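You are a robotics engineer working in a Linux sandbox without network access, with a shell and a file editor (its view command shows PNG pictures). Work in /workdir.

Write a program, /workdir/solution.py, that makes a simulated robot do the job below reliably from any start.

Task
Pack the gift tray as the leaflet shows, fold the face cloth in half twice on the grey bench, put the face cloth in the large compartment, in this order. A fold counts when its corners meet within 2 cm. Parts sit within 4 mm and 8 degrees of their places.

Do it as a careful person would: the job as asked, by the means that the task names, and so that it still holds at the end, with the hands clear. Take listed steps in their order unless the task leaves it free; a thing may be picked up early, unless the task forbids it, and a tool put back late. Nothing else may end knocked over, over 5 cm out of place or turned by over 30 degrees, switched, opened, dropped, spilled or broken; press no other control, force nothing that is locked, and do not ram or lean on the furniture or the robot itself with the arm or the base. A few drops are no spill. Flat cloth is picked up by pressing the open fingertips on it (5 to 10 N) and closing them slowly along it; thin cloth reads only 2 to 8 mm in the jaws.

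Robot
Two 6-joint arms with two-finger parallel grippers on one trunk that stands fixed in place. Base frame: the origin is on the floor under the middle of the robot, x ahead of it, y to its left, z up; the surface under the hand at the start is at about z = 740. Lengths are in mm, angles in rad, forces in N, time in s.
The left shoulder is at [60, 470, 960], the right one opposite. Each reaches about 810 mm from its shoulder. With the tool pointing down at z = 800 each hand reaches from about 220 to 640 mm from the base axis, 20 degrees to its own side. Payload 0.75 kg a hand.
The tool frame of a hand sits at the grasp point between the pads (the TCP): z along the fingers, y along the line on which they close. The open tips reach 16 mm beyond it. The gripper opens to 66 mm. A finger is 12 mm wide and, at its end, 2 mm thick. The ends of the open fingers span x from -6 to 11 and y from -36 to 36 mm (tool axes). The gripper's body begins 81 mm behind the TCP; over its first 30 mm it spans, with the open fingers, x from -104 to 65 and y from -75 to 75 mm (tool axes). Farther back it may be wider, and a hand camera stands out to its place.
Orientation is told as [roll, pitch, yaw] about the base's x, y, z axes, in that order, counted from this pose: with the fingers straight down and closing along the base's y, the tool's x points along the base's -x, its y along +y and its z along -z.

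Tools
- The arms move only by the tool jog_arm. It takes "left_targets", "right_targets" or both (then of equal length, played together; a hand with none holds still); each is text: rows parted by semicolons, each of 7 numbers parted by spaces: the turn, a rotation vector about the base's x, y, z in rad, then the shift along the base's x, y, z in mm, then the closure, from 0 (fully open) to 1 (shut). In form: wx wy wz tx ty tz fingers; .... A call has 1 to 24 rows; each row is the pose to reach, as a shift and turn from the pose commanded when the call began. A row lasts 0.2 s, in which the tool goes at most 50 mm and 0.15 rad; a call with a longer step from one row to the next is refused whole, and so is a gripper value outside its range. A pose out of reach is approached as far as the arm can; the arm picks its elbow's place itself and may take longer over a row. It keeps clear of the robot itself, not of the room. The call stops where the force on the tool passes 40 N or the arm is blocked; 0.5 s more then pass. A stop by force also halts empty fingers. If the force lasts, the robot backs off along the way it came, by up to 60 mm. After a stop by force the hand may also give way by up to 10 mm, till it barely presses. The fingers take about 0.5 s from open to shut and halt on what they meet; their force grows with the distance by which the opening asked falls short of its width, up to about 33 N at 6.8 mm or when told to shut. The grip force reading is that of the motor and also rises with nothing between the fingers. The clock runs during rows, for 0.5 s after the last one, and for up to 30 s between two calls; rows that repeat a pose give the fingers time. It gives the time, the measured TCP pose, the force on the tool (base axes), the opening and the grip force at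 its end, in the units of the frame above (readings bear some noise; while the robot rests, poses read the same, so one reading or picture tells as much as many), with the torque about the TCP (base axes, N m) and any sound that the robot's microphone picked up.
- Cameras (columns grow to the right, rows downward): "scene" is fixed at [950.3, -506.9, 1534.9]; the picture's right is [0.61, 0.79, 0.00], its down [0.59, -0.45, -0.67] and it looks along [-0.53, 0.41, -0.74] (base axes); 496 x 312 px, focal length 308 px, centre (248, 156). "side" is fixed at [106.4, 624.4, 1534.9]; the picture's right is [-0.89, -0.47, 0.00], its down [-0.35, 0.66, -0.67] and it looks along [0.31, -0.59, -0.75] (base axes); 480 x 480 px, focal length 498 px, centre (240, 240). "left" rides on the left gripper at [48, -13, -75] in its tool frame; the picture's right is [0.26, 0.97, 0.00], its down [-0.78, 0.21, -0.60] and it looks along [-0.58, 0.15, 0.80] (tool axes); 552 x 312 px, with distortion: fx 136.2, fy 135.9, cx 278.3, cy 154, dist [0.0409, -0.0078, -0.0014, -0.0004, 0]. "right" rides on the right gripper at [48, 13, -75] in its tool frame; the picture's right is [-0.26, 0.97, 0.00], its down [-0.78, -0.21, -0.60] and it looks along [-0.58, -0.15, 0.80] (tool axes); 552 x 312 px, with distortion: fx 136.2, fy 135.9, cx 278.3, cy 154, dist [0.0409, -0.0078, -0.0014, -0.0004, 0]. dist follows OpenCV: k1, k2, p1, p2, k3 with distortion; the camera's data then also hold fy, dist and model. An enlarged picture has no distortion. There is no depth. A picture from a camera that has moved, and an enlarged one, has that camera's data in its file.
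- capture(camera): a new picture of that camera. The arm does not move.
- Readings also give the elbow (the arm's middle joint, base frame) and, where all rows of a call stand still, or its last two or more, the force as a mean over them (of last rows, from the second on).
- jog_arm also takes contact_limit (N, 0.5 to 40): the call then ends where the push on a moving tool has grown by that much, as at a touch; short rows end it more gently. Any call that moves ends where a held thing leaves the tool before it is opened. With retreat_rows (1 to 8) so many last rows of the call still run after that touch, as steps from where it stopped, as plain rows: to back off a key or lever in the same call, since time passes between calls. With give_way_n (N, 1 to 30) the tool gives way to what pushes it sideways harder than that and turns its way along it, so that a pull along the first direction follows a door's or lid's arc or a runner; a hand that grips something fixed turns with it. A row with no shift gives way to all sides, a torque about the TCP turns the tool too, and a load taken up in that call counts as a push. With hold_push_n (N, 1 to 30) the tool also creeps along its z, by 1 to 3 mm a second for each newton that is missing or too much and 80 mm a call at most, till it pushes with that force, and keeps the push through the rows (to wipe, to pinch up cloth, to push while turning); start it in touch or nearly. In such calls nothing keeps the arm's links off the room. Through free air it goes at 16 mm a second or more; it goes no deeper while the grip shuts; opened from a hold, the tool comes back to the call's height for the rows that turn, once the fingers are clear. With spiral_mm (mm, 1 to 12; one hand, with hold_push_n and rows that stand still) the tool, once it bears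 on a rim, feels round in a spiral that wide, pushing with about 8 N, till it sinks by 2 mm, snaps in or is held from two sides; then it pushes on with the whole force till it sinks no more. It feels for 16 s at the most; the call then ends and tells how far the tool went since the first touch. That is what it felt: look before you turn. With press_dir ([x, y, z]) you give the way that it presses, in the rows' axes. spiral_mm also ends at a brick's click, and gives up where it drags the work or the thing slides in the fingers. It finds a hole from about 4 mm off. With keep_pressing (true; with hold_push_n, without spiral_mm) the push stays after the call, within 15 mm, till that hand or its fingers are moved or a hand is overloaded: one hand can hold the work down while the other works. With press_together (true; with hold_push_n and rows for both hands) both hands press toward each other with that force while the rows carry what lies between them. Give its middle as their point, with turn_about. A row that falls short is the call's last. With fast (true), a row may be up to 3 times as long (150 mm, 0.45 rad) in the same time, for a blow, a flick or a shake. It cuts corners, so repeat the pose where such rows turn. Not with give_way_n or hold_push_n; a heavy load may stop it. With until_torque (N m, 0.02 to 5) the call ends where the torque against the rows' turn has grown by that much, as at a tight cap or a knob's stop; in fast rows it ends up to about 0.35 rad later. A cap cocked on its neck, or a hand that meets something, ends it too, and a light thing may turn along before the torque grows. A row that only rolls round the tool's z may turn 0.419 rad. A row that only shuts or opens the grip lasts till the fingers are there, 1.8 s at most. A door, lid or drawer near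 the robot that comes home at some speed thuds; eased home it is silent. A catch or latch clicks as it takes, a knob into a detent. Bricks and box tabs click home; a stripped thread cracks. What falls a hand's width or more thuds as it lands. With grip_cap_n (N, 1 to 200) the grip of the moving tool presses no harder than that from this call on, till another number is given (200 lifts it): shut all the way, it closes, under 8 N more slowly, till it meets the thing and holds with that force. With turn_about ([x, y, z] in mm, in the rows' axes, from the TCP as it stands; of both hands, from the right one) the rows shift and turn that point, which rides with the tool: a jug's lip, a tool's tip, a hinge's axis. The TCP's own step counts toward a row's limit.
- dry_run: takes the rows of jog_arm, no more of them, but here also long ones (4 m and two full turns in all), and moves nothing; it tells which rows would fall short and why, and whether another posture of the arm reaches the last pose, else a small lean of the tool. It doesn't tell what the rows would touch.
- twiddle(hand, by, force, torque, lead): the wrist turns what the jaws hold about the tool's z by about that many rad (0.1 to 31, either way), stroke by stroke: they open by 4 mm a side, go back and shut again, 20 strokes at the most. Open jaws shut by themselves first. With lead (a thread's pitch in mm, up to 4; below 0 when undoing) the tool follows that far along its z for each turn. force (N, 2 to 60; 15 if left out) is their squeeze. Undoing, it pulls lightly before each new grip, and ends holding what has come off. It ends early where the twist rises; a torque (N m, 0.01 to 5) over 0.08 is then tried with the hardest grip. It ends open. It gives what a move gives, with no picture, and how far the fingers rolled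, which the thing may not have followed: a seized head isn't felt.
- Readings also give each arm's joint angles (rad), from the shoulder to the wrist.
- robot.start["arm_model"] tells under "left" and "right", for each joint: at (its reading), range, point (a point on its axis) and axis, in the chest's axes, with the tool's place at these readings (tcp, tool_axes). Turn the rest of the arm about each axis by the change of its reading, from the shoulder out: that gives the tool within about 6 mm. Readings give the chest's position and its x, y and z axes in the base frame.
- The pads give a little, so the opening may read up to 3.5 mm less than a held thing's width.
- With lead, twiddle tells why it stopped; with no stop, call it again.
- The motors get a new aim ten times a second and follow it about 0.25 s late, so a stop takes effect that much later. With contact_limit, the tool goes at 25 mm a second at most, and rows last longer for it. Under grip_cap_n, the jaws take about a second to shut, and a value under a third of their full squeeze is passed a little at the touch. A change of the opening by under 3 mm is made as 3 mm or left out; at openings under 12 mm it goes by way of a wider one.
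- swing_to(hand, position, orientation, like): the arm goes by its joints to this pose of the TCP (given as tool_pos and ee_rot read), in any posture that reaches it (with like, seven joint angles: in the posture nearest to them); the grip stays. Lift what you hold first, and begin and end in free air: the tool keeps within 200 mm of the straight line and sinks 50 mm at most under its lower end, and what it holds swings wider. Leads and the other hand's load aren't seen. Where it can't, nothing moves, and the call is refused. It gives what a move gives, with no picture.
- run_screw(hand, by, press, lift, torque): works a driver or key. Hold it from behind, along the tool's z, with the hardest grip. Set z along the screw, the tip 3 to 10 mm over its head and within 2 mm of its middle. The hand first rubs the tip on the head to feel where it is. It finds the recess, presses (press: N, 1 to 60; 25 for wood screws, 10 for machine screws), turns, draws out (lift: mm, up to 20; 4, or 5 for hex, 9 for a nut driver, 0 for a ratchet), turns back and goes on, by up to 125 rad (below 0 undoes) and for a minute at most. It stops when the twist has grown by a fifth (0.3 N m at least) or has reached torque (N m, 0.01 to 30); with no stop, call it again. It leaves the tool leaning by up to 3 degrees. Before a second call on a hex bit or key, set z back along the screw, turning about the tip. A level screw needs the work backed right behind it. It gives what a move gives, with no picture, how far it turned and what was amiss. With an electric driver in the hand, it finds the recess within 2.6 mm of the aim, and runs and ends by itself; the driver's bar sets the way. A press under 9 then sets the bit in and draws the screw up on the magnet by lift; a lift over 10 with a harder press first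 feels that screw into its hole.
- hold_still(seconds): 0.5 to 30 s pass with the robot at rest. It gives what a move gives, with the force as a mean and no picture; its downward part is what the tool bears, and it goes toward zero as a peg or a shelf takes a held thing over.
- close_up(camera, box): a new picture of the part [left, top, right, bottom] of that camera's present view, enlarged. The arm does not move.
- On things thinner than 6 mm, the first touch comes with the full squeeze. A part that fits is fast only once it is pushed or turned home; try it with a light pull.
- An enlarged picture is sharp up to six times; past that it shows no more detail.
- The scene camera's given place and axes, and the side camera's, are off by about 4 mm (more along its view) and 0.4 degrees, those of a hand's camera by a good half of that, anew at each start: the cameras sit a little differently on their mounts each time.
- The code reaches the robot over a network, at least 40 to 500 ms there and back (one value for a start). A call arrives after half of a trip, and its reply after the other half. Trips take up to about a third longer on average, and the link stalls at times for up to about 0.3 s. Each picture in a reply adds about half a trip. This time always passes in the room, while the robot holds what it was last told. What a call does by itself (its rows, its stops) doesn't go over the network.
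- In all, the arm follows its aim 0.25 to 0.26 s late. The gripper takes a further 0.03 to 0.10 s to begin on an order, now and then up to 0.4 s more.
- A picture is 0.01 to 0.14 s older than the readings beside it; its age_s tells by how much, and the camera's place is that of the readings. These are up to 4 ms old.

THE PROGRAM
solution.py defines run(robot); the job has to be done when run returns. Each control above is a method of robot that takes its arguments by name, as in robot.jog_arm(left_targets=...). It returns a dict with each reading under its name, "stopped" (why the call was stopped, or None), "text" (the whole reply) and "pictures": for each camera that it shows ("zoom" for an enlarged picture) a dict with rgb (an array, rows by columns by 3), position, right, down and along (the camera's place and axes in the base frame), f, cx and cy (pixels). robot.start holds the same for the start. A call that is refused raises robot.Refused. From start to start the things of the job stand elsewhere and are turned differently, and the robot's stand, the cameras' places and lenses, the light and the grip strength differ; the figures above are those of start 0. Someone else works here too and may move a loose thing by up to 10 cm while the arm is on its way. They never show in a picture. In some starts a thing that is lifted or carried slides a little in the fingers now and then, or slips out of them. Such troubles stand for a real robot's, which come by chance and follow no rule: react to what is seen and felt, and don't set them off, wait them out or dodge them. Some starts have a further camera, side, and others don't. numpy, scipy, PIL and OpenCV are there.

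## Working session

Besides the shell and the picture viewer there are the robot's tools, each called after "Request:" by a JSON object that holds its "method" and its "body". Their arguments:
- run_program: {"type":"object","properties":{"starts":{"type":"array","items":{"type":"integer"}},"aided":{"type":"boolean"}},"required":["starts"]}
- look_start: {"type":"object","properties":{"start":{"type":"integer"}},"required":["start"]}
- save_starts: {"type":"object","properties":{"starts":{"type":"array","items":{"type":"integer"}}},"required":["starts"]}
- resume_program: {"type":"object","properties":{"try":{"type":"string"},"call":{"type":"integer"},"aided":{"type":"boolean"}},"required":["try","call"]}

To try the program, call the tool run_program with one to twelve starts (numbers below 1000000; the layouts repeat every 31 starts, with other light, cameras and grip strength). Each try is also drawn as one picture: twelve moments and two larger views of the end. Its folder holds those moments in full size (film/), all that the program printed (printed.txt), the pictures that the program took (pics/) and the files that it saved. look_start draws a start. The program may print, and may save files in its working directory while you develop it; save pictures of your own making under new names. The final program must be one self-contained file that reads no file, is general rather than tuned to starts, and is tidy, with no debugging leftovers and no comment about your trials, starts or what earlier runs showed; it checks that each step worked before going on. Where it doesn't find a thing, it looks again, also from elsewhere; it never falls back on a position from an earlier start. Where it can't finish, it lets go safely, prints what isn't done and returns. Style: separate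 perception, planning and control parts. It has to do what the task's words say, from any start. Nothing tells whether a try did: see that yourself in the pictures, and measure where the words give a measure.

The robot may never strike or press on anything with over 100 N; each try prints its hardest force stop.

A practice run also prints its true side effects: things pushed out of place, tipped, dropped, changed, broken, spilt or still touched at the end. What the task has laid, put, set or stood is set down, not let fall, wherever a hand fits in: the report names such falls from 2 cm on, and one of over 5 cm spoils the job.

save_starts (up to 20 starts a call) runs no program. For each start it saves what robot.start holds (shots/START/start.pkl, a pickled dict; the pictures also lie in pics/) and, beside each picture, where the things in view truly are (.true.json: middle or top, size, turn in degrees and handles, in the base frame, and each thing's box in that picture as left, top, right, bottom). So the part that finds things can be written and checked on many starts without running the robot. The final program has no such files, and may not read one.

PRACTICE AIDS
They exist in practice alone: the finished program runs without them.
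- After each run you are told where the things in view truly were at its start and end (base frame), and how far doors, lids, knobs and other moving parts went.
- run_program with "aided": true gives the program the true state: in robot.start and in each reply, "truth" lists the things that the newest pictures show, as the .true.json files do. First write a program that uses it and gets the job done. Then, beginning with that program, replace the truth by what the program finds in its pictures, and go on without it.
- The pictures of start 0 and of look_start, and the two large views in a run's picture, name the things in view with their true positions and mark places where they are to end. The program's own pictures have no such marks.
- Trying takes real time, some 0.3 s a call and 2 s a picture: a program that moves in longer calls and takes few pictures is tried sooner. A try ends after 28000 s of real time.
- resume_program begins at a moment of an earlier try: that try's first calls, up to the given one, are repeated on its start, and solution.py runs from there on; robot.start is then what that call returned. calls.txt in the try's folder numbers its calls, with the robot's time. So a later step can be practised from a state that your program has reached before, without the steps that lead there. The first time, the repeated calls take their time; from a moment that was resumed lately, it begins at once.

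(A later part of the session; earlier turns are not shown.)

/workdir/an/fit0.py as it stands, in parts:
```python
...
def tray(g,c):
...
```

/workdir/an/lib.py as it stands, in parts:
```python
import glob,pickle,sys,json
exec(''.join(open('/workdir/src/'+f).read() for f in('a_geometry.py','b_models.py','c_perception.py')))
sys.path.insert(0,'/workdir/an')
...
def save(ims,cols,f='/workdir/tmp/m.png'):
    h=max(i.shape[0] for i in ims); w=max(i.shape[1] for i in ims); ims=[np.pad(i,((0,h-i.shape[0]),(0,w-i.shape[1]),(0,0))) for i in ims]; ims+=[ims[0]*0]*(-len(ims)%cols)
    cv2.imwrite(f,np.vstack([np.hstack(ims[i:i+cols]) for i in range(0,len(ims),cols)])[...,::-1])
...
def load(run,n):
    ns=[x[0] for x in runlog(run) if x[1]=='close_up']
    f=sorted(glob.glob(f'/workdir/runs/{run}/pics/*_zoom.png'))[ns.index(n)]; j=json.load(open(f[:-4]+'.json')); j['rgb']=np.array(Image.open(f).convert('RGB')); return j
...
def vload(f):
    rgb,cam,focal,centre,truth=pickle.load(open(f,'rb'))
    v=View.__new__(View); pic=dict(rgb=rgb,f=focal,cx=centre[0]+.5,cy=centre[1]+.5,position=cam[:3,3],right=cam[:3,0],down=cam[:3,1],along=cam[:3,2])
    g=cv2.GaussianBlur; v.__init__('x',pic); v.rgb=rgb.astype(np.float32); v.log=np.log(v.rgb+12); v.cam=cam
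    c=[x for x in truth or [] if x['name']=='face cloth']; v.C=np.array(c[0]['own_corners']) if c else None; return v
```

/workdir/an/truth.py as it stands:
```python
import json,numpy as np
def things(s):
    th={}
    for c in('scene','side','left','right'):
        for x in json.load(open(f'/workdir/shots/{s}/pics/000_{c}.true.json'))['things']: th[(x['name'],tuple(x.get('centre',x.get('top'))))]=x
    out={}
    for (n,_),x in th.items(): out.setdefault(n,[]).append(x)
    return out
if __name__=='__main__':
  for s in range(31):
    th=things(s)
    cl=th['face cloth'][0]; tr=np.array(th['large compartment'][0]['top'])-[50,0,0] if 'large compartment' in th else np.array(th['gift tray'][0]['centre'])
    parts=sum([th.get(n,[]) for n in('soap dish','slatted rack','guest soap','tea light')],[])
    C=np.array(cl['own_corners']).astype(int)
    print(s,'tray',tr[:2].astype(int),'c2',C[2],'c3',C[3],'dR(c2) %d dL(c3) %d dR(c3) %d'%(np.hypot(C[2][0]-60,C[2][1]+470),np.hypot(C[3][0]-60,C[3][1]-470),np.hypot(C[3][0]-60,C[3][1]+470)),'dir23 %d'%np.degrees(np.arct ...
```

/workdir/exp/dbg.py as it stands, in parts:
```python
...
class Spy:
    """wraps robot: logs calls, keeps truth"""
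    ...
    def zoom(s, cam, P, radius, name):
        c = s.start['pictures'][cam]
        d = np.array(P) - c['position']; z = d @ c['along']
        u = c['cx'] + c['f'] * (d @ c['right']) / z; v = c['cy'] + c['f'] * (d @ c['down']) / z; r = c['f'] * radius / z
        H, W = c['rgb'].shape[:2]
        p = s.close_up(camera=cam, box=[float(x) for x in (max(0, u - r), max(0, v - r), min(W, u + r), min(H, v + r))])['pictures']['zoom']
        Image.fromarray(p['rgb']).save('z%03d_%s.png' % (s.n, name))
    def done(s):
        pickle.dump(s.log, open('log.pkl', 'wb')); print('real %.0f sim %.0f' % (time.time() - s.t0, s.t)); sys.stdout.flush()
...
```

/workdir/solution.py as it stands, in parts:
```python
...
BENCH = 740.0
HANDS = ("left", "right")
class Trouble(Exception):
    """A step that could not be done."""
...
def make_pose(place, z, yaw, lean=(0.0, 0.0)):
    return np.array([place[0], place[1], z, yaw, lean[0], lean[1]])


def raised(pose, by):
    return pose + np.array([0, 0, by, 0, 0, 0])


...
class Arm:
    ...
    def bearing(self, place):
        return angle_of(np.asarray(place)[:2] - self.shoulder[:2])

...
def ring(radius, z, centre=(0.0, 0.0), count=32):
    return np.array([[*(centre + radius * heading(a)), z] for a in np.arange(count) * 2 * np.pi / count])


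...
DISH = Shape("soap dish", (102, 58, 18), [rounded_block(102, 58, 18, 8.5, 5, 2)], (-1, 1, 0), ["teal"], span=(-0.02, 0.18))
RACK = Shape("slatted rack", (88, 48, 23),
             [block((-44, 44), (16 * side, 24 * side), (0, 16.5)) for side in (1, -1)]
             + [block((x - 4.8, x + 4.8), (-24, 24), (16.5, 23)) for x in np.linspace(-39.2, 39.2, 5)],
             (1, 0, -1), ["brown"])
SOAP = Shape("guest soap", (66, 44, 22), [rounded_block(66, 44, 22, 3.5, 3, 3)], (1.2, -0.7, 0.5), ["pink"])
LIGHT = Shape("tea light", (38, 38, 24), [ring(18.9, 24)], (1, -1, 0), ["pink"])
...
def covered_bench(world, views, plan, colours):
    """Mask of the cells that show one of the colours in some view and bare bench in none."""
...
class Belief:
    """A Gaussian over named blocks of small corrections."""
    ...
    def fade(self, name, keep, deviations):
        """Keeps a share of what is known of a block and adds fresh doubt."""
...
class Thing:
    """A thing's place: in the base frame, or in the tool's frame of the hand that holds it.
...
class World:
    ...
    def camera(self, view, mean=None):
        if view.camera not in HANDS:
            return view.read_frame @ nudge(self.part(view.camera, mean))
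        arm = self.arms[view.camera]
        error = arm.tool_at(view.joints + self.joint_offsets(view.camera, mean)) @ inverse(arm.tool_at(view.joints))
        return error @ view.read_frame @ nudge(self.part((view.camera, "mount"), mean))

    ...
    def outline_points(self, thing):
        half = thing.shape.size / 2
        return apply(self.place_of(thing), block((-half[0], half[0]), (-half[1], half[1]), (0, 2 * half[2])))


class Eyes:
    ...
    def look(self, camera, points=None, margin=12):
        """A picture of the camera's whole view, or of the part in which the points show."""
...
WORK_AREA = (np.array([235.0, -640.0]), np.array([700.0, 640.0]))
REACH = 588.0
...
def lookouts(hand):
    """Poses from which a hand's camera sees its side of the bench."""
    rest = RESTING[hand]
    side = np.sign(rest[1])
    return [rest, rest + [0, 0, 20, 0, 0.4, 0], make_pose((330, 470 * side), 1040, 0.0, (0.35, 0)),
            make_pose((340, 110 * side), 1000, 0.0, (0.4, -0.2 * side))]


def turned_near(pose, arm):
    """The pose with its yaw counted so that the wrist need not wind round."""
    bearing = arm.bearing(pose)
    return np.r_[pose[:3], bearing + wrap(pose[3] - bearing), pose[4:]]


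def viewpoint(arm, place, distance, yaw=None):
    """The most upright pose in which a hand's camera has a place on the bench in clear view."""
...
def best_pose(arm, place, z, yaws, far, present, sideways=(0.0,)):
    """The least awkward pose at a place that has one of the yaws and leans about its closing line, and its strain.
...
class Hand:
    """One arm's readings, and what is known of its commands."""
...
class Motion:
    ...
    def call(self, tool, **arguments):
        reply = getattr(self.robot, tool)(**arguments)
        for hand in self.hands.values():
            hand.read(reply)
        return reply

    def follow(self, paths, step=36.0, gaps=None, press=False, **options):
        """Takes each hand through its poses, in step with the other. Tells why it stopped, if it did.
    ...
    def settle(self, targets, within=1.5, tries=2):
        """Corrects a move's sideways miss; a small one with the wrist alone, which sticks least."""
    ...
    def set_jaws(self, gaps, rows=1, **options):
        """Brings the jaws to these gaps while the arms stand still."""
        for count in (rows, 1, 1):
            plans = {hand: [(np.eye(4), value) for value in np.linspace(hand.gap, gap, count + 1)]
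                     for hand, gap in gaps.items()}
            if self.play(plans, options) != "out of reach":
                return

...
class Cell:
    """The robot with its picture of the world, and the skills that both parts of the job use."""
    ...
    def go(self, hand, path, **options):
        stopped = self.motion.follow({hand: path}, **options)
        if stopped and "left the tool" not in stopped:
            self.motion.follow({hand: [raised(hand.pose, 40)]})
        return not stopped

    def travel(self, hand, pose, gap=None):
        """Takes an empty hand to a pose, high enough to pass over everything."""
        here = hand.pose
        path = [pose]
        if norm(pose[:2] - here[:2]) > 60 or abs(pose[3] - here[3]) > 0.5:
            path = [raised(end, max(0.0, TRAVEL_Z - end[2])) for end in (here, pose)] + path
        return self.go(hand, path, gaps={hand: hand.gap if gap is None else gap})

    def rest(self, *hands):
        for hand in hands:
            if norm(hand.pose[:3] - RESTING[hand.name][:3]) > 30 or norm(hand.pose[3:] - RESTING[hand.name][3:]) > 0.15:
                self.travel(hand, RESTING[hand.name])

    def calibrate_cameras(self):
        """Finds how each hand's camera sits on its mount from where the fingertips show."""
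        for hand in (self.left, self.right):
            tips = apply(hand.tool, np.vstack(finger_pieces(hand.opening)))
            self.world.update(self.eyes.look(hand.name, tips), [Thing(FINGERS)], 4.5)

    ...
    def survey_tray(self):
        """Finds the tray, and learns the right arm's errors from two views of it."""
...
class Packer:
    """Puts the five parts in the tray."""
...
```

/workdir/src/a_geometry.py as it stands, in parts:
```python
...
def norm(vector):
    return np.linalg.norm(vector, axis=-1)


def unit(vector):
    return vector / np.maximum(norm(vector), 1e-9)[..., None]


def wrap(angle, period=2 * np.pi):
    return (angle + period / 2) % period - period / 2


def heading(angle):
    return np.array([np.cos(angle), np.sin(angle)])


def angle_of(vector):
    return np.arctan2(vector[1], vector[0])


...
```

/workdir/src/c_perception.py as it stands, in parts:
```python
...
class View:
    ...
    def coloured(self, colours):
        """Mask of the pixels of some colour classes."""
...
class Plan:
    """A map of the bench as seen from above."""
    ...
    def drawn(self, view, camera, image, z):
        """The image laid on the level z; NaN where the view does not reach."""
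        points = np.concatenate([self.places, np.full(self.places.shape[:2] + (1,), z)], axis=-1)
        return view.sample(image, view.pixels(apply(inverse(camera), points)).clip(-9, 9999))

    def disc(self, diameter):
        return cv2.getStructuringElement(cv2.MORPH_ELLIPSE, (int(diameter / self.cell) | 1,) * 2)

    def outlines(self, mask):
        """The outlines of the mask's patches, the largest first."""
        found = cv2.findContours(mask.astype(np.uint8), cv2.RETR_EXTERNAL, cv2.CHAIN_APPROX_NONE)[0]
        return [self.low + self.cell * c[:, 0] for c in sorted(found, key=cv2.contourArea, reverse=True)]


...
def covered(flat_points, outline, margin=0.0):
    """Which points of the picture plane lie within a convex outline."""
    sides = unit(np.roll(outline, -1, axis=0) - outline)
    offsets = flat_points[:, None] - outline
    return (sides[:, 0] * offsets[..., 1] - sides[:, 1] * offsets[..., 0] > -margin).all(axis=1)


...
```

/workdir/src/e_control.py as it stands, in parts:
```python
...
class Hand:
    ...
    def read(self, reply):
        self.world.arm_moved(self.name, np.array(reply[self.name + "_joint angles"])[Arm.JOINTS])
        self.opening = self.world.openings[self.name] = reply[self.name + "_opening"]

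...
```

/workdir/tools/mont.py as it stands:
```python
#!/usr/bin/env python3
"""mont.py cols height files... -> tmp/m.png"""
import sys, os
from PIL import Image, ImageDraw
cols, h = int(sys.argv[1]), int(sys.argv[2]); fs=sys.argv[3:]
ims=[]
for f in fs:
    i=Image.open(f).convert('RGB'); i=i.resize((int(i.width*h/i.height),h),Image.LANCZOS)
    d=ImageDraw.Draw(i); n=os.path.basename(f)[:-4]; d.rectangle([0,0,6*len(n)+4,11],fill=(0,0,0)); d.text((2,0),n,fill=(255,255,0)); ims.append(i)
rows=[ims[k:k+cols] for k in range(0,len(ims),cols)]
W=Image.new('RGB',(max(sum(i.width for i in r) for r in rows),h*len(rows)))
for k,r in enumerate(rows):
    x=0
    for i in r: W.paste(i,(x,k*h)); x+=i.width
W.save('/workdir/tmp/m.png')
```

```bash
cd /workdir && cat > src/c_perception2.py <<'EOF'


class Corner:
    """A square corner of the cloth. The cloth fills the quarter turn that follows yaw; a low flaw marks a clear one."""

    def __init__(self, place, yaw, flaw=0.0):
        self.place, self.yaw, self.flaw = place, yaw, flaw

    def at(self, first, second):
        """The place that lies so far along its first and its second edge."""
        return self.place + first * heading(self.yaw) + second * heading(self.yaw + np.pi / 2)


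class ClothOutline:
    """The outline that the cloth has in a view if it lies at the level z: points 1 mm apart, anticlockwise."""

    def __init__(self, view, camera, centre, radius, z):
        plan = Plan(centre - radius, centre + radius, 1.0)
        mask = (plan.drawn(view, camera, view.coloured(["purple"]), z) > 0.5).astype(np.uint8)
        mask = cv2.morphologyEx(cv2.morphologyEx(mask, cv2.MORPH_CLOSE, plan.disc(5)), cv2.MORPH_OPEN, plan.disc(3))
        self.area = float(mask.sum())
        self.points, self.clear = np.zeros((0, 2)), np.zeros(0, bool)
        if self.area < 600:
            return
        points = ndimage.gaussian_filter1d(plan.outlines(mask)[0][::-1], 1.2, axis=0, mode="wrap")
        lengths = np.r_[0, np.cumsum(norm(np.diff(points, axis=0)))]
        self.points = np.array([np.interp(np.arange(lengths[-1]), lengths, column) for column in points.T]).T
        shown = np.pad(plan.drawn(view, camera, view.robot, z)[1:-1, 1:-1] < 0.5, 1).astype(np.uint8)
        self.clear = cv2.erode(shown, plan.disc(7))[tuple((self.points - plan.low).round().astype(int).T[::-1])] > 0

    def corners(self, arm=36, bluntness=3.5):
        """The places where two straight stretches of that length meet squarely, the clearest first."""
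        count = len(self.points)
        if count < 3 * arm:
            return []
        lines, flaws = [], 0.0
        for way in (1, -1):
            index = (np.arange(count)[:, None] + way * np.arange(int(1.5 * bluntness) + 1, arm)) % count
            stretch = self.points[index]
            middle = stretch.mean(axis=1)
            along = unit(np.einsum("k,nkc->nc", np.linspace(-1, 1, index.shape[1]), stretch))
            lines.append((middle, along))
            bend = abs(cross(along[:, None], stretch - middle[:, None])).max(axis=1)
            flaws = flaws + (bend / 2.0) ** 2 + 12 * (1 - self.clear[index].mean(axis=1))
        (first_middle, first), (second_middle, second) = lines
        sine = cross(first, second)
        places = first_middle + first * (cross(second_middle - first_middle, second) / np.maximum(sine, 0.1))[:, None]
        skew = np.arctan2(sine, (first * second).sum(axis=1)) - np.pi / 2
        flaws = flaws + (skew / 0.2) ** 2 + (norm(places - self.points) / bluntness) ** 2
        best = np.flatnonzero((flaws < 9) & (flaws == ndimage.minimum_filter1d(flaws, arm, mode="wrap")))
        return sorted((Corner(places[k], angle_of(first[k]) + skew[k] / 2, flaws[k]) for k in best),
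                      key=lambda corner: corner.flaw)
EOF
python3 - <<'EOF'
import re
p='/workdir/src/a_geometry.py'; s=open(p).read()
s=s.replace('''def wrap(angle''','''def cross(first, second):
    """The cross product of vectors in a plane."""
    return first[..., 0] * second[..., 1] - first[..., 1] * second[..., 0]


def wrap(angle''')
open(p,'w').write(s)
p='/workdir/src/c_perception.py'; s=open(p).read()
s=s.replace('''    offsets = flat_points[:, None] - outline
    return (sides[:, 0] * offsets[..., 1] - sides[:, 1] * offsets[..., 0] > -margin).all(axis=1)''','''    return (cross(sides, flat_points[:, None] - outline) > -margin).all(axis=1)''')
open(p,'w').write(s)
p='/workdir/an/lib.py'; s=open(p).read()
s=s.replace("'c_perception.py')","'c_perception.py','c_perception2.py')")
open(p,'w').write(s)
EOF
cat > an/cv2_.py <<'EOF'
from lib import *
ims=[]
for f in sys.argv[1:]:
    v=vload(f); c=v.C.mean(0)[:2]
    plan=Plan(c-220,c+220,1.0); o=ClothOutline(v,v.cam,c,220,743)
    im=np.nan_to_num(plan.drawn(v,v.cam,v.rgb,743)); im=(255*(im/255).clip(0,1)**.7).astype(np.uint8)
    for p,cl in zip(o.points,o.clear): im[tuple((p-plan.low).round().astype(int)[::-1].clip(0,439))]=(255,255,0) if cl else (255,0,0)
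    for k,p in enumerate(v.C): cv2.circle(im,tuple(int(a) for a in p[:2]-plan.low),3,(255,0,0) if k>1 else (0,255,0),1)
    txt=[]
    for k in o.corners():
        P=[tuple(int(a) for a in q-plan.low) for q in (k.at(30,0),k.place,k.at(0,15))]
        cv2.polylines(im,[np.array(P)],False,(0,255,255),1); txt.append((P[1],'%.1f'%k.flaw))
        j=norm(v.C[:,:2]-k.place).argmin(); print(f[-32:],k.place,'yaw %.0f flaw %.1f'%(np.degrees(k.yaw),k.flaw),j,k.place-v.C[j,:2])
    im=np.ascontiguousarray(im.transpose(1,0,2)[::-1,::-1])
    for (a,b),t in txt: cv2.putText(im,t,(439-b,439-a),0,.45,(0,0,0),1)
    ims.append(im)
save(ims,4)
EOF
cd an; python3 cv2_.py ../runs/018_start*/v*near.pkl ../runs/012_start15/v01*.pkl ../runs/012_start15/v027*.pkl
```

```text
s/018_start1/v296_right_near.pkl [ 606.3  -101.06] yaw 175 flaw 0.6 3 [ 9.3  -3.06]
s/018_start1/v296_right_near.pkl [ 477.48 -298.76] yaw 11 flaw 1.3 2 [ 0.48 -4.76]
s/018_start1/v296_right_near.pkl [ 574.64 -272.27] yaw 96 flaw 2.0 2 [97.64 21.73]
s/018_start1/v296_right_near.pkl [ 445.37 -191.2 ] yaw -13 flaw 5.0 1 [ -5.63 -52.2 ]
s/018_start1/v296_right_near.pkl [479.21 -38.94] yaw -120 flaw 7.7 0 [-51.79  41.06]
s/018_start1/v296_right_near.pkl [539.86 -65.41] yaw 180 flaw 7.9 0 [ 8.86 14.59]
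ns/018_start1/v299_left_near.pkl [606.75 -96.17] yaw 175 flaw 0.6 3 [9.75 1.83]
ns/018_start1/v299_left_near.pkl [ 479.69 -294.38] yaw 12 flaw 3.2 2 [ 2.69 -0.38]
ns/018_start1/v299_left_near.pkl [ 445.35 -190.17] yaw -9 flaw 7.4 1 [ -5.65 -51.17]
/018_start11/v313_right_near.pkl [654.11  33.85] yaw -175 flaw 0.6 3 [ 7.11 -0.15]
/018_start11/v313_right_near.pkl [ 590.3  -191.21] yaw 28 flaw 1.3 2 [ 6.3  -6.21]
/018_start11/v313_right_near.pkl [ 685.25 -136.25] yaw 120 flaw 4.6 2 [101.25  48.75]
/018_start11/v313_right_near.pkl [ 528.85 -103.87] yaw 3 flaw 8.3 1 [ 12.85 -50.87]
s/018_start11/v316_left_near.pkl [655.11  33.9 ] yaw -176 flaw 0.7 3 [ 8.11 -0.1 ]
s/018_start11/v316_left_near.pkl [ 593.9 -192.4] yaw 29 flaw 3.0 2 [ 9.9 -7.4]
s/018_start11/v316_left_near.pkl [504.57  34.51] yaw -90 flaw 3.3 0 [-65.43   0.51]
s/018_start11/v316_left_near.pkl [ 532.31 -108.33] yaw 6 flaw 7.8 1 [ 16.31 -55.33]
/018_start14/v326_right_near.pkl [654.33  93.67] yaw -174 flaw 1.0 3 [3.33 8.67]
/018_start14/v326_right_near.pkl [ 617.99 -129.51] yaw 36 flaw 1.8 2 [4.99 2.49]
/018_start14/v326_right_near.pkl [574.53 116.55] yaw -146 flaw 4.8 0 [-13.47  35.55]
s/018_start14/v329_left_near.pkl [649.05  87.84] yaw -175 flaw 0.9 3 [-1.95  2.84]
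s/018_start14/v329_left_near.pkl [549.66 -52.61] yaw 10 flaw 9.0 1 [ 12.66 -49.61]
/018_start23/v179_right_near.pkl [ 500.6  -280.91] yaw 21 flaw 0.5 2 [-1.4  -3.91]
/018_start23/v179_right_near.pkl [597.18 -60.4 ] yaw -175 flaw 0.7 3 [ 4.18 -1.4 ]
/018_start23/v179_right_near.pkl [476.18 -32.26] yaw -138 flaw 3.6 0 [-34.82  25.74]
/018_start23/v179_right_near.pkl [ 592.64 -235.94] yaw 102 flaw 3.8 2 [90.64 41.06]
/018_start23/v179_right_near.pkl [ 450.76 -186.1 ] yaw 1 flaw 4.2 1 [  1.76 -51.1 ]
s/018_start23/v182_left_near.pkl [593.65 -60.44] yaw -173 flaw 0.8 3 [ 0.65 -1.44]
s/018_start23/v182_left_near.pkl [ 593.84 -245.45] yaw 96 flaw 1.8 2 [91.84 31.55]
s/018_start23/v182_left_near.pkl [ 500.97 -283.84] yaw 23 flaw 2.7 2 [-1.03 -6.84]
s/018_start23/v182_left_near.pkl [ 450.83 -194.6 ] yaw 6 flaw 6.3 1 [  1.83 -59.6 ]
/runs/012_start15/v019_Lover.pkl [244.1  169.03] yaw -88 flaw 0.4 3 [-94.9    1.03]
./runs/012_start15/v027_Lend.pkl [249.17 151.91] yaw -87 flaw 0.8 0 [-127.83   -9.09]
./runs/012_start15/v027_Lend.pkl [380.26 161.1 ] yaw -174 flaw 1.2 3 [-0.74  1.1 ]
./runs/012_start15/v027_Lend.pkl [ 406.99 -114.45] yaw 105 flaw 2.1 2 [ 0.99 -6.45]
```

View /workdir/tmp/m.png

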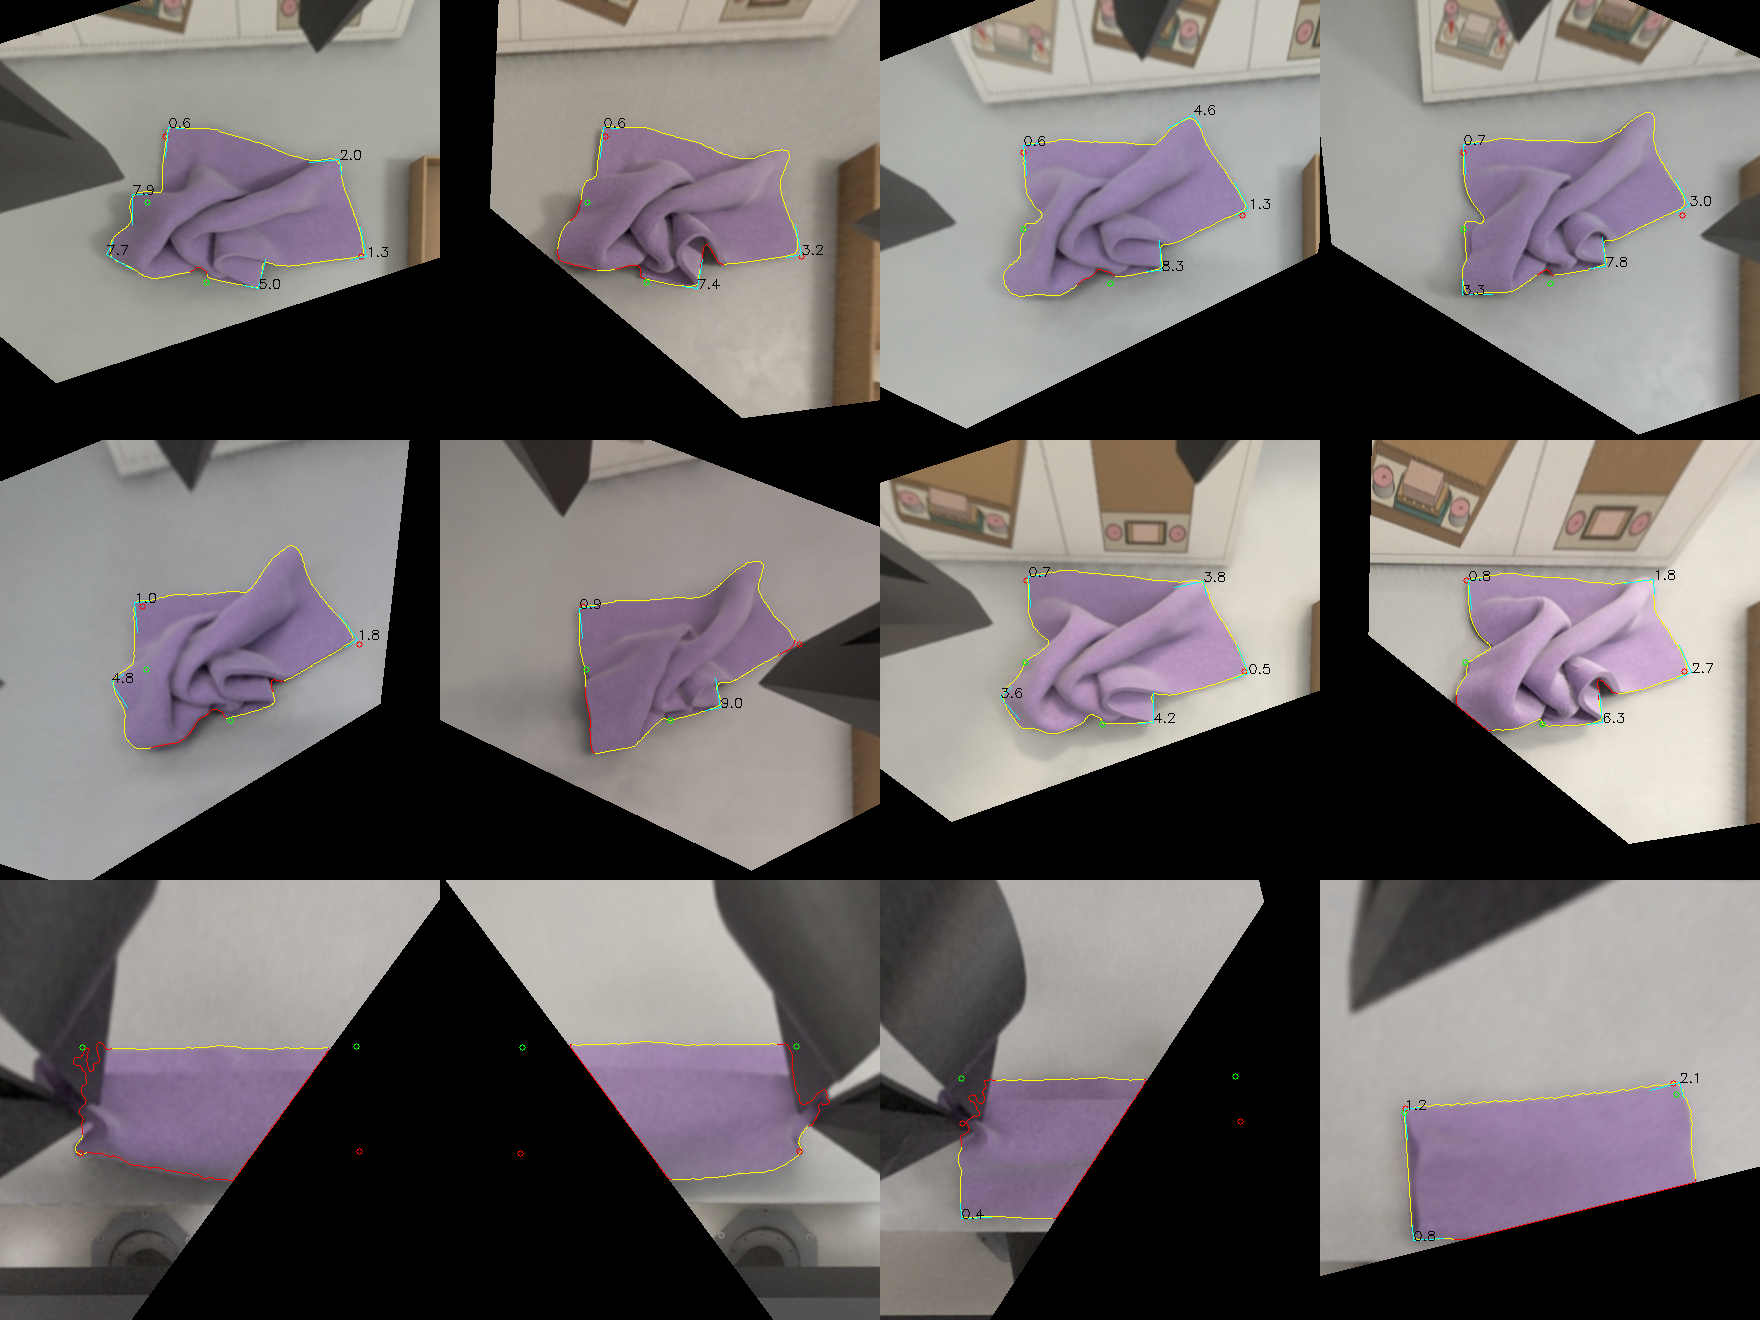

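```bash
cd /workdir && cat > src/d_planning2.py <<'EOF'


CLOTH_SIDES = (275.0, 248.0)
LAYER = 6.0
OWN_SIDE = {"left": 1, "right": -1}


def reachable(arm, pose):
    """The pose, leaned away from the shoulder as far as it takes to reach it."""
    away = np.r_[0, 0, 0, 0, 0.02 * heading(arm.bearing(pose))]
    while arm.stretch(pose) > REACH and norm(pose[4:]) < 1:
        pose = pose + away
    return turned_near(pose, arm)


def corner_pair(seen):
    """Of the corners seen from two places, the likeliest two ends of one hem, anticlockwise; or None.

    A corner that lies on the bench shows at the same place from both; the tip of a raised fold does not.
    """
    corners = [Corner(corner.place, corner.yaw, corner.flaw + 4) for corner in seen[0] + seen[1]]
    for first, second in itertools.product(*seen):
        apart = norm(first.place - second.place)
        if apart < 16:
            corners.append(Corner((first.place + second.place) / 2, first.yaw + wrap(second.yaw - first.yaw) / 2,
                                  (first.flaw + second.flaw) / 2 + (apart / 8) ** 2))
    choices = []
    for first, second in itertools.permutations(corners, 2):
        line = second.place - first.place
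        bends = abs(wrap(np.array([first.yaw, second.yaw - np.pi / 2]) - angle_of(line)))
        if 140 < norm(line) < CLOTH_SIDES[0] + 22 and bends.max() < 1.25:
            cost = first.flaw + second.flaw + max(0.0, CLOTH_SIDES[1] - norm(line)) / 20 + (bends ** 2).sum()
            choices.append((cost + abs(wrap(angle_of(line) - np.pi / 2)) / 2, first, second))
    return min(choices, key=lambda choice: choice[0])[1:] if choices else None


def edge_pose(arm, corner, side, inside, back, z, lean):
    """A pose by the left (side 1) or right (side -1) end of a hem that closes along it, the camera beyond it.

    It lies inside from the side edge and back from the hem, and leans inward.
    """
    inward, backward = corner.yaw + np.pi / 2 * np.array([side > 0, side < 0])
    place = corner.place + inside * heading(inward) + back * heading(backward)
    return reachable(arm, make_pose(place, z, backward, lean * heading(inward)))
EOF
cat > src/g_folding.py <<'EOF'


class Folder:
    """Folds the cloth twice and lays it in the tray."""

    HEM, INSIDE, HOLD = 16.0, 8.0, 24.0

    def __init__(self, cell):
        self.cell, self.world, self.eyes, self.motion = cell, cell.world, cell.eyes, cell.motion
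        self.hands = (cell.right, cell.left)

    def log(self, tag):
        pass

    @property
    def site(self):
        """Where the middle of the once folded cloth's open edge is to lie."""
        return np.array([self.cell.front + 125, max(40.0, self.world.outline_points(self.cell.tray)[:, 1].max() + 205)])

    def outline(self, hand, centre, radius, layers=1):
        view = self.eyes.look(hand.name, np.r_[centre, BENCH] + ring(radius, 0))
        return ClothOutline(view, self.world.camera(view), centre, radius, BENCH + LAYER * (layers + 0.5) / 2)

    def corner_near(self, hand, expected, radius, layers=1, arm=30):
        """The corner that the hand sees nearest to the expected one, or None."""
        found = [corner for corner in self.outline(hand, expected.place, radius + 60, layers).corners(arm, 2.5 + layers)
                 if norm(corner.place - expected.place) < radius and abs(wrap(corner.yaw - expected.yaw)) < 0.7]
        return min(found, key=lambda corner: norm(corner.place - expected.place) / 10 + corner.flaw, default=None)

    def locate(self):
        """The middle of the cloth, looked for from more places until it is seen."""
        cell = self.cell
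        plan = Plan(WORK_AREA[0] - 60, WORK_AREA[1] + 60, 6.0)
        for number in range(4):
            poses = {hand: lookouts(hand.name)[number if number < 3 or hand is cell.right else 0] for hand in self.hands}
            for hand in self.hands[::-1]:
                if number:
                    cell.travel(hand, poses[hand])
                else:
                    cell.rest(hand)
            mask = covered_bench(self.world, [self.eyes.look(name) for name in HANDS], plan, ["purple"])
            if mask.sum() * plan.cell ** 2 > 6000:
                return np.median(plan.places[mask], axis=0)
        raise Trouble("the face cloth was not found")

    def survey(self, hand, centre, layers=1):
        """The cloth's whole outline as a hand sees it from above."""
        self.cell.rest(*[other for other in self.hands if other is not hand])
        self.cell.travel(hand, viewpoint(hand.arm, centre, 250), Hand.WIDEST)
        return self.outline(hand, centre, 230, layers)

    def pinch(self, hand, pose, gap, heights=(-4.0, -8.0, -12.0)):
        """Presses the open fingertips on the cloth and closes them along it. Tells whether they hold it."""
        self.motion.set_jaws({hand: gap})
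        for height in heights:
            if self.motion.follow({hand: [np.r_[pose[:2], BENCH + height, pose[3:]]]}, step=8, press=True):
                return False
            self.log("down")
            if hand.pose[2] - BENCH - height > 4.5:
                break
        self.motion.set_jaws({hand: 0.0}, rows=8)
        self.motion.set_jaws({hand: 0.0})
        self.log("pinched")
        return self.holding(hand)

    @staticmethod
    def holding(*hands):
        return all(1.2 < hand.opening < 40 and hand.gap == 0 for hand in hands)

    def release(self, *hands, gap=30.0):
        self.motion.set_jaws({hand: gap for hand in hands}, rows=5)
        self.log("open")
        self.motion.follow({hand: [raised(hand.pose, 25), reachable(hand.arm, raised(hand.pose, 70))] for hand in hands},
                           step=14)
        self.log("free")

    def take_edge(self, hand, corner, side, layers, back, gap, lean):
        """Pinches the side edge by a corner, having looked at it from high and from close above.

        Returns the corner as last seen, or None if the hand does not hold the cloth.
        """
        def pose(height):
            return edge_pose(hand.arm, corner, side, self.INSIDE, back, BENCH + height, lean)

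        for height, radius in ((120, 110), (18 + LAYER * layers + 20, 25)):
            self.cell.travel(hand, pose(height), Hand.WIDEST)
            corner = self.corner_near(hand, corner, radius, layers)
            if corner is None:
                return None
            print("  corner", hand.name, corner.place, np.degrees(corner.yaw), corner.flaw)
        self.cell.go(hand, [pose(18 + LAYER * layers)], step=12, gaps={hand: gap})
        self.motion.settle({hand: pose(18 + LAYER * layers)}, 2.0)
        held = self.pinch(hand, pose(0), gap)
        print("  miss", pose(0) - hand.pose)
        return corner if held else None

    def drag(self, grip, shift, turned):
        """Grips the cloth at a place and slides it over the bench."""
        cell = self.cell
        poses = {hand: best_pose(hand.arm, grip, BENCH + 12, hand.arm.bearing(grip) + np.array([0, -0.5, 0.5]),
                                 cell.far, hand.pose) for hand in self.hands}
        hand = min(self.hands, key=lambda hand: poses[hand][1])
        pose = poses[hand][0]
        cell.rest(*[other for other in self.hands if other is not hand])
        cell.travel(hand, raised(pose, 70), Hand.WIDEST)
        if self.pinch(hand, pose, Hand.WIDEST, (12.0, 4.0, -4.0, -8.0)):
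            here = hand.pose
            end = make_pose(here[:2] + shift, here[2] + 2, here[3] + turned, here[4:])
            cell.go(hand, [reachable(hand.arm, end)], step=16)
            self.log("dragged")
        self.release(hand, gap=60.0)

    def find_hem(self):
        """Brings two neighbouring corners to where the hands can take them, and returns them."""
        goal = self.site + [35, 0]
        for attempt in range(5):
            centre = self.locate()
            outlines = [self.survey(hand, centre) for hand in self.hands[::-1]]
            pair = corner_pair([outline.corners() for outline in outlines])
            if pair is None:
                raise Trouble("no corners")
            line, middle = pair[1].place - pair[0].place, (pair[0].place + pair[1].place) / 2
            print("pair", [(c.place, np.degrees(c.yaw), c.flaw) for c in pair])
            turned = wrap(np.pi / 2 - angle_of(line))
            if norm(middle - goal) < 60 and abs(turned) < 0.45:
                return pair
            grip = middle + 72 * heading(angle_of(line) + np.pi / 2)
            turned = np.clip(turned, -1.3, 1.3)
            self.drag(grip, goal + 72 * heading(angle_of(line) + turned + np.pi / 2) - grip, turned)
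        raise Trouble("the face cloth could not be laid out")

    def take_hem(self, pair):
        """Pinches both ends of a hem."""
        right, left = self.hands
        self.cell.rest(left)
        if not self.take_edge(right, pair[0], -1, 1, self.HEM, 36.0, 0.12):
            return False
        self.cell.go(right, [raised(right.pose, 14), reachable(right.arm, make_pose(right.pose, BENCH + 22, np.pi, (0, 0.5)))])
        self.log("aside")
        return bool(self.take_edge(left, pair[1], 1, 1, self.HEM, 36.0, 0.12)) and self.holding(right, left)

    def spread(self, ends, width, *stations, step=18):
        """Moves both hands with the hem through stations (back from the ends, z, lean forward)."""
        middle, line = (ends[0] + ends[1]) / 2, unit(ends[1] - ends[0])
        backward = angle_of(line) + np.pi / 2
        paths = {hand: [reachable(hand.arm, make_pose(
            middle + OWN_SIDE[hand.name] * (width / 2 - self.HOLD) * line + back * heading(backward), z, backward,
            -0.25 * OWN_SIDE[hand.name] * line - lean * heading(backward))) for back, z, lean in stations]
            for hand in self.hands}
        stopped = self.motion.follow(paths, step=step)
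        self.log("spread")
        return not stopped and self.holding(*self.hands)

    def fold_once(self):
        """Hangs the cloth from the held hem, lays its lower half on the bench and the hem on the opposite one."""
        right, left = self.hands
        width = CLOTH_SIDES[1] - 4
        lower = [Corner(self.site + [0, side * width / 2], yaw) for side, yaw in ((-1, np.pi / 2), (1, np.pi))]
        ends = [corner.place for corner in lower]
        if not (self.spread(ends, width - 20, (-20, BENCH + 130, 0.1), step=25)
                and self.spread(ends, width, (-40, BENCH + 320, 0.2), (-85, BENCH + 300, 0.2), step=25)
                and self.spread(ends, width, (-35, BENCH + 250, 0.2), (55, BENCH + 190, 0.25), (125, BENCH + 120, 0.3),
                                (95, BENCH + 118, 0.3))):
            return False
        for station, radius in (((50, BENCH + 80, 0.1), 70), ((self.HEM + 12, BENCH + 40, 0.0), 20), (None, 20)):
            seen = [self.corner_near(hand, corner, radius, arm=26) for hand, corner in zip(self.hands, lower)]
            print("  lower", [(c.place, np.degrees(c.yaw), c.flaw) if c else None for c in seen])
            lower = [new or old for new, old in zip(seen, lower)]
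            width = norm(lower[1].place - lower[0].place) - 4
            ends = [corner.place + [0, -9] for corner in lower]
            if not self.spread(ends, width, station or (self.HEM, BENCH + 17, 0.0), step=12):
                return False
        self.release(right, left)
        return True
EOF
cat > exp/ck.py <<'EOF'

# ---- checkpoints
def ck_dump(cell,stage):
    b=cell.motion.robot; w=cell.world; r=cell.motion.call('hold_still',seconds=0.5)
    names=[k for k in w.belief.blocks if not isinstance(k,Thing)]; idx=np.concatenate([w.belief.blocks[k] for k in names+[cell.tray]])
    s={k:v for k,v in b.start.items() if k not in('text','truth')}; s['pictures']={k:{a:(c.shape if a=='rgb' else c) for a,c in p.items()} for k,p in s['pictures'].items()}
    d=dict(t=r['t'],j=list(r['right_joint angles']),stage=stage,start=s,names=names,mean=w.belief.mean[idx],spread=w.belief.spread[np.ix_(idx,idx)],tray=cell.tray.base,
        contents=[(t.shape.name,p) for t,p in cell.tray.contents.items()],hands={n:(h.lead,h.gap,h.pressing) for n,h in cell.motion.hands.items()},n=b.n)
    pickle.dump(d,open('ck_%s.pkl'%stage,'wb')); print('CHECKPOINT',stage,'own call',b.n,'t',r['t']); sys.stdout.flush()
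def ck_load(robot):
    import base64,zlib
    now=robot.start; all_=pickle.loads(zlib.decompress(base64.b64decode(CKS)))
    d=min(all_,key=lambda d:abs(d['t']-now.get('t',0))+100*norm(np.array(d['j'])-now['right_joint angles']) if 't' in now else 0)
    b=Spy(robot); s=d['start']
    for p in s['pictures'].values(): p['rgb']=np.zeros(p['rgb'],np.uint8)
    b.start=s; cell=Cell(b); w=cell.world
    for h in cell.motion.hands.values(): h.read(now); h.lead,h.gap,h.pressing=d['hands'][h.name]
    w.belief=Belief()
    for k in d['names']+[cell.tray]: w.belief.fade(k,0,np.zeros(6))
    w.belief.mean,w.belief.spread=d['mean'],d['spread']; cell.tray.base=d['tray']
    shapes={x.name:x for x in(DISH,RACK,SOAP,LIGHT)}
    for n,p in d['contents']: cell.tray.contents[Thing(shapes[n])]=p
    print('RESUMED',d['run'],d['stage'],d['t'],now.get('t'))
    return b,cell,d['stage']
def _cor(s,tag=''):
    b=s.motion.robot; l=b.last; c=[x for x in b.truth or [] if x['name']=='face cloth']; txt=''
    if c:
        C=np.array(c[0]['own_corners']); txt='%s %s %s'%(C.astype(int).tolist(),c[0]['lies_open'],c[0]['top_z'])
        d=norm(C[:,None,:2]-C[:,:2])
        if d.max()<60: txt+=' SPREAD %.0f'%d.max()
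    print('%-8s n%d t%.0f'%(tag,b.n,b.t),txt,*['| %s %s o%.1f Fz%.0f'%(h.name[0],h.pose.round(1)[:3],h.opening,l[h.name+'_wrist_force'][2]) for h in s.hands[::-1] if h.pose[2]<1000 or h.opening<30]); sys.stdout.flush()
Folder.log=_cor
def shot(cell,name,P,r=170):
    b=cell.motion.robot; b.zoom('side' if 'side' in b.start['pictures'] else 'scene',P,r,name)
_outline=Folder.outline
def _spy_outline(s,hand,centre,radius,layers=1):
    keep=[]; look=s.eyes.look
    s.eyes.look=lambda *a,**k:(keep.append(look(*a,**k)),keep[-1])[1]
    try: o=_outline(s,hand,centre,radius,layers)
    finally: del s.eyes.look
    v=keep[0]; cam=s.world.camera(v); n=s.motion.robot.n
    pickle.dump((v.rgb.round().clip(0,255).astype(np.uint8),cam,v.focal,v.centre,v.truth),open('v%03d_%s.pkl'%(n,hand.name),'wb'))
    plan=Plan(centre-radius,centre+radius,radius/150); z=BENCH+LAYER*(layers+.5)/2
    im=np.nan_to_num(plan.drawn(v,cam,v.rgb,z)); im=np.ascontiguousarray((255*(im/255).clip(0,1)**.7).astype(np.uint8)[:300,:300])
    for p,cl in zip(o.points,o.clear): im[tuple(((p-plan.low)/plan.cell).round().astype(int)[::-1].clip(0,299))]=(255,255,0) if cl else (255,0,0)
    for c in [x for x in v.truth or [] if x['name']=='face cloth']:
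        for k,p in enumerate(c['own_corners']): cv2.circle(im,tuple(int(a) for a in (p[:2]-plan.low)/plan.cell),3,(255,0,0) if k>1 else (0,255,0),1)
    raw=cv2.resize((255*(v.rgb/255).clip(0,1)**.7).astype(np.uint8),(531,300))
    Image.fromarray(np.hstack([im.transpose(1,0,2)[::-1,::-1],raw])).save('o%03d_%s.jpg'%(n,hand.name),quality=90)
    return o
Folder.outline=_spy_outline
def staged(f):
    def run(robot):
        sys.stdout=open('out.txt','w')
        if robot.start.get('t',0)>1 or 'arm_model' not in robot.start: b,cell,stage=ck_load(robot)
        else: b=Spy(robot); cell=Cell(b); stage=None
        try: f(cell,stage)
        except Exception:
            import traceback; traceback.print_exc(file=sys.stdout)
        pickle.dump(FITS,open('fits.pkl','wb')); b.done()
    return run
EOF
cat > tools/mkc.sh <<'EOF'
#!/bin/sh
cd /workdir
python3 - <<'PY'
import glob,pickle,zlib,base64,os
out=[]
for f in sorted(glob.glob('runs/*/ck_*.pkl'))[-150:]:
    d=pickle.load(open(f,'rb')); d['run']=f.split('/')[1]; out.append(d)
open('tmp/_cks.py','w').write('\nCKS=%r\n'%base64.b64encode(zlib.compress(pickle.dumps(out[::-1]))).decode())
PY
cat src/*.py exp/dbg.py exp/spy2.py tmp/_cks.py exp/ck.py "$@" > solution.py; python3 -m py_compile solution.py
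EOF
chmod +x tools/mkc.sh; ls src; cat > exp/f1.py <<'EOF'
@staged
def run(cell,stage):
    if stage is None:
        cell.calibrate_cameras(); cell.survey_tray(); Packer(cell).run(); cell.rest(cell.left,cell.right); ck_dump(cell,'packed')
    f=Folder(cell); pair=f.find_hem(); cell.rest(cell.left,cell.right); ck_dump(cell,'arranged')
    ok=f.take_hem(pair); print('hem',ok); shot(cell,'hem',(*f.site,760),200)
    if ok:
        ck_dump(cell,'hem'); print('fold',f.fold_once()); cell.rest(cell.left,cell.right); f.survey(cell.left,f.site-[65,0],2); shot(cell,'fold',(*f.site,760),200); ck_dump(cell,'once')
EOF
tools/mkc.sh exp/f1.py; tail -3 runs/018_start14/calls.txt; python3 -c "
import pickle
l=pickle.load(open('runs/018_start14/log.pkl','rb')); print(l[-1][3].keys()); print(l[-2][3].keys())"
```

```text
a_geometry.py
b_models.py
c_perception.py
c_perception2.py
d_planning.py
d_planning2.py
e_control.py
f_packing.py
g_folding.py
328 396.8 s jog_arm
329 396.9 s close_up
330 399.6 s jog_arm
dict_keys(['stopped', 'text', 't', 'left_tool_pos', 'left_ee_rot', 'left_wrist_force', 'left_wrist_torque', 'left_opening', 'left_grasp_force', 'left_joint angles', 'left_elbow', 'right_tool_pos', 'right_ee_rot', 'right_wrist_force', 'right_wrist_torque', 'right_opening', 'right_grasp_force', 'right_joint angles', 'right_elbow', "left joints allow a turn about the tool's z of", 'chest position', 'chest axes', 'truth'])
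dict_keys(['stopped', 'text', '2.11 times; it has an f, cx and cy of its own', 'truth'])
```

```bash
cd /workdir && python3 - <<'EOF'
import pickle,numpy as np
for r in ('018_start14','018_start11','018_start1'):
    s=pickle.load(open(f'runs/{r}/start.pkl','rb')); s={k:v for k,v in s.items() if k not in('text','truth')}
    s['pictures']={k:{a:(c.shape if a=='rgb' else c) for a,c in p.items()} for k,p in s['pictures'].items()}
    m,S,bl,T=pickle.load(open(f'runs/{r}/belief.pkl','rb')); l=pickle.load(open(f'runs/{r}/log.pkl','rb'))[-1]
    names=[k for k in bl if k=='scene' or isinstance(k,tuple)]; idx=np.concatenate([bl[k] for k in names+['gift tray']]); mean=m[idx]; mean[-6:]=0
    d=dict(t=l[3]['t'],j=list(l[3]['right_joint angles']),stage='packed',start=s,names=names,mean=mean,spread=S[np.ix_(idx,idx)],tray=T,contents=[],hands={h:(np.zeros(6),66.,None) for h in('left','right')},n=l[0])
    pickle.dump(d,open(f'runs/{r}/ck_packed.pkl','wb')); print(r,l[0],d['t'])
EOF
tools/mkc.sh exp/f1.py
```

```text
018_start14 330 399.6
018_start11 317 380.0
018_start1 300 433.3
```

Request:
{"method": "resume_program", "body": {"try": "018_start14", "call": 330, "aided": true}}

```text
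start 14: the program ran to its end; ended at 466 s after 41 calls; force stops 0; side effects: face cloth is still touched; picture: runs/019_start14/film.png
truly, at the start (base frame, mm): soap dish middle [422.0, 76.0, 749.0], turned -70.0 degrees; slatted rack middle [348.0, 407.0, 751.0], turned -141.0 degrees; guest soap middle [583.0, 315.0, 751.0], turned 39.0 degrees; tea light middle [414.0, 229.0, 752.0], turned -108.0 degrees; tea light middle [451.0, 541.0, 752.0], turned 50.0 degrees; face cloth middle [582.0, 5.0, 763.0], its own corners [[588.0, 81.0, 746.0], [537.0, -3.0, 743.0], [613.0, -132.0, 743.0], [651.0, 85.0, 744.0]], 31% lying open; grey bench top [682.0, -2.0, 740.0], turned -90.0 degrees; large compartment top [527.0, -302.0, 744.0], turned -90.0 degrees; gift tray middle [477.0, -302.0, 754.0], turned -90.0 degrees
truly, at the end (base frame, mm): soap dish middle [372.0, -302.0, 753.0], turned -90.0 degrees; slatted rack middle [374.0, -301.0, 759.0], turned 90.0 degrees; guest soap middle [373.0, -302.0, 782.0], turned -90.0 degrees; tea light middle [373.0, -382.0, 756.0], turned -140.0 degrees; tea light middle [374.0, -221.0, 756.0], turned -9.0 degrees; face cloth middle [421.0, 61.0, 762.0], its own corners [[418.0, 146.0, 746.0], [380.0, 60.0, 744.0], [463.0, -52.0, 759.0], [490.0, 155.0, 744.0]], 32% lying open; grey bench top [682.0, -2.0, 740.0], turned -90.0 degrees; large compartment top [517.0, -301.0, 744.0], turned -90.0 degrees; gift tray middle [467.0, -301.0, 754.0], turned -90.0 degrees
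```

```bash
cd /workdir; cat runs/019_start14/out.txt | cut -c1-250; python3 tools/mont.py 2 300 runs/019_start14/o*.jpg runs/019_start14/z*.png
```

```text
RESUMED 018_start14 packed 399.6 399.6
pair [(array([ 616.7 , -129.42]), np.float64(34.91203114779866), np.float64(6.117240732143731)), (array([650.69,  90.91]), np.float64(-174.54907862585722), np.float64(1.618356953232261))]
down     n10 t414 [[584, 82, 746], [537, -4, 743], [612, -131, 743], [650, 87, 744]] 0.31 798.0 | r [561.5  -4.  757.6] o64.4 Fz4
pinched  n12 t419 [[578, 86, 752], [547, 0, 743], [579, -120, 743], [651, 93, 743]] 0.31 807.0 | r [561.7  -2.4 755.4] o14.8 Fz4
dragged  n13 t421 [[412, 140, 750], [390, 50, 743], [434, -65, 743], [485, 154, 743]] 0.31 808.0 | r [403.3  47.  754.6] o14.1 Fz-2
open     n14 t423 [[418, 147, 745], [382, 60, 743], [434, -66, 743], [490, 155, 744]] 0.32 802.0 | r [401.   46.3 753.6] o59.7 Fz-3
free     n15 t425 [[418, 147, 745], [382, 60, 744], [434, -66, 743], [490, 155, 744]] 0.32 802.0 | r [400.   48.1 817.7] o59.7 Fz-4
pair [(array([434.89, -64.05]), np.float64(24.022701604405793), np.float64(0.8534427050920961)), (array([489.33, 159.47]), np.float64(-172.90907580579895), np.float64(0.858756672689124))]
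CHECKPOINT arranged own call 25 t 441.0
  corner right [434.95 -60.84] 23.265491535593476 0.22860250255616932
  corner right [435.15 -60.42] 23.06650036968525 0.19457076848509602
down     n32 t450 [[418, 147, 745], [382, 60, 744], [435, -67, 743], [490, 155, 744]] 0.32 802.0 | r [439.3 -40.4 743.6] o36.7 Fz8
pinched  n34 t454 [[418, 147, 745], [382, 60, 744], [446, -62, 743], [490, 155, 744]] 0.31 802.0 | r [444. -40. 743.] o4.6 Fz7
  miss [-7.75 -2.52 -2.98 -0.01 -0.02 -0.01]
aside    n35 t457 [[418, 146, 745], [380, 60, 744], [462, -52, 757], [490, 155, 744]] 0.32 798.0 | r [443.2 -40.3 755.1] o4.4 Fz-5
  corner left [492.09 157.79] -173.38410514915137 0.5488562616140567
hem False
real 180 sim 465
```

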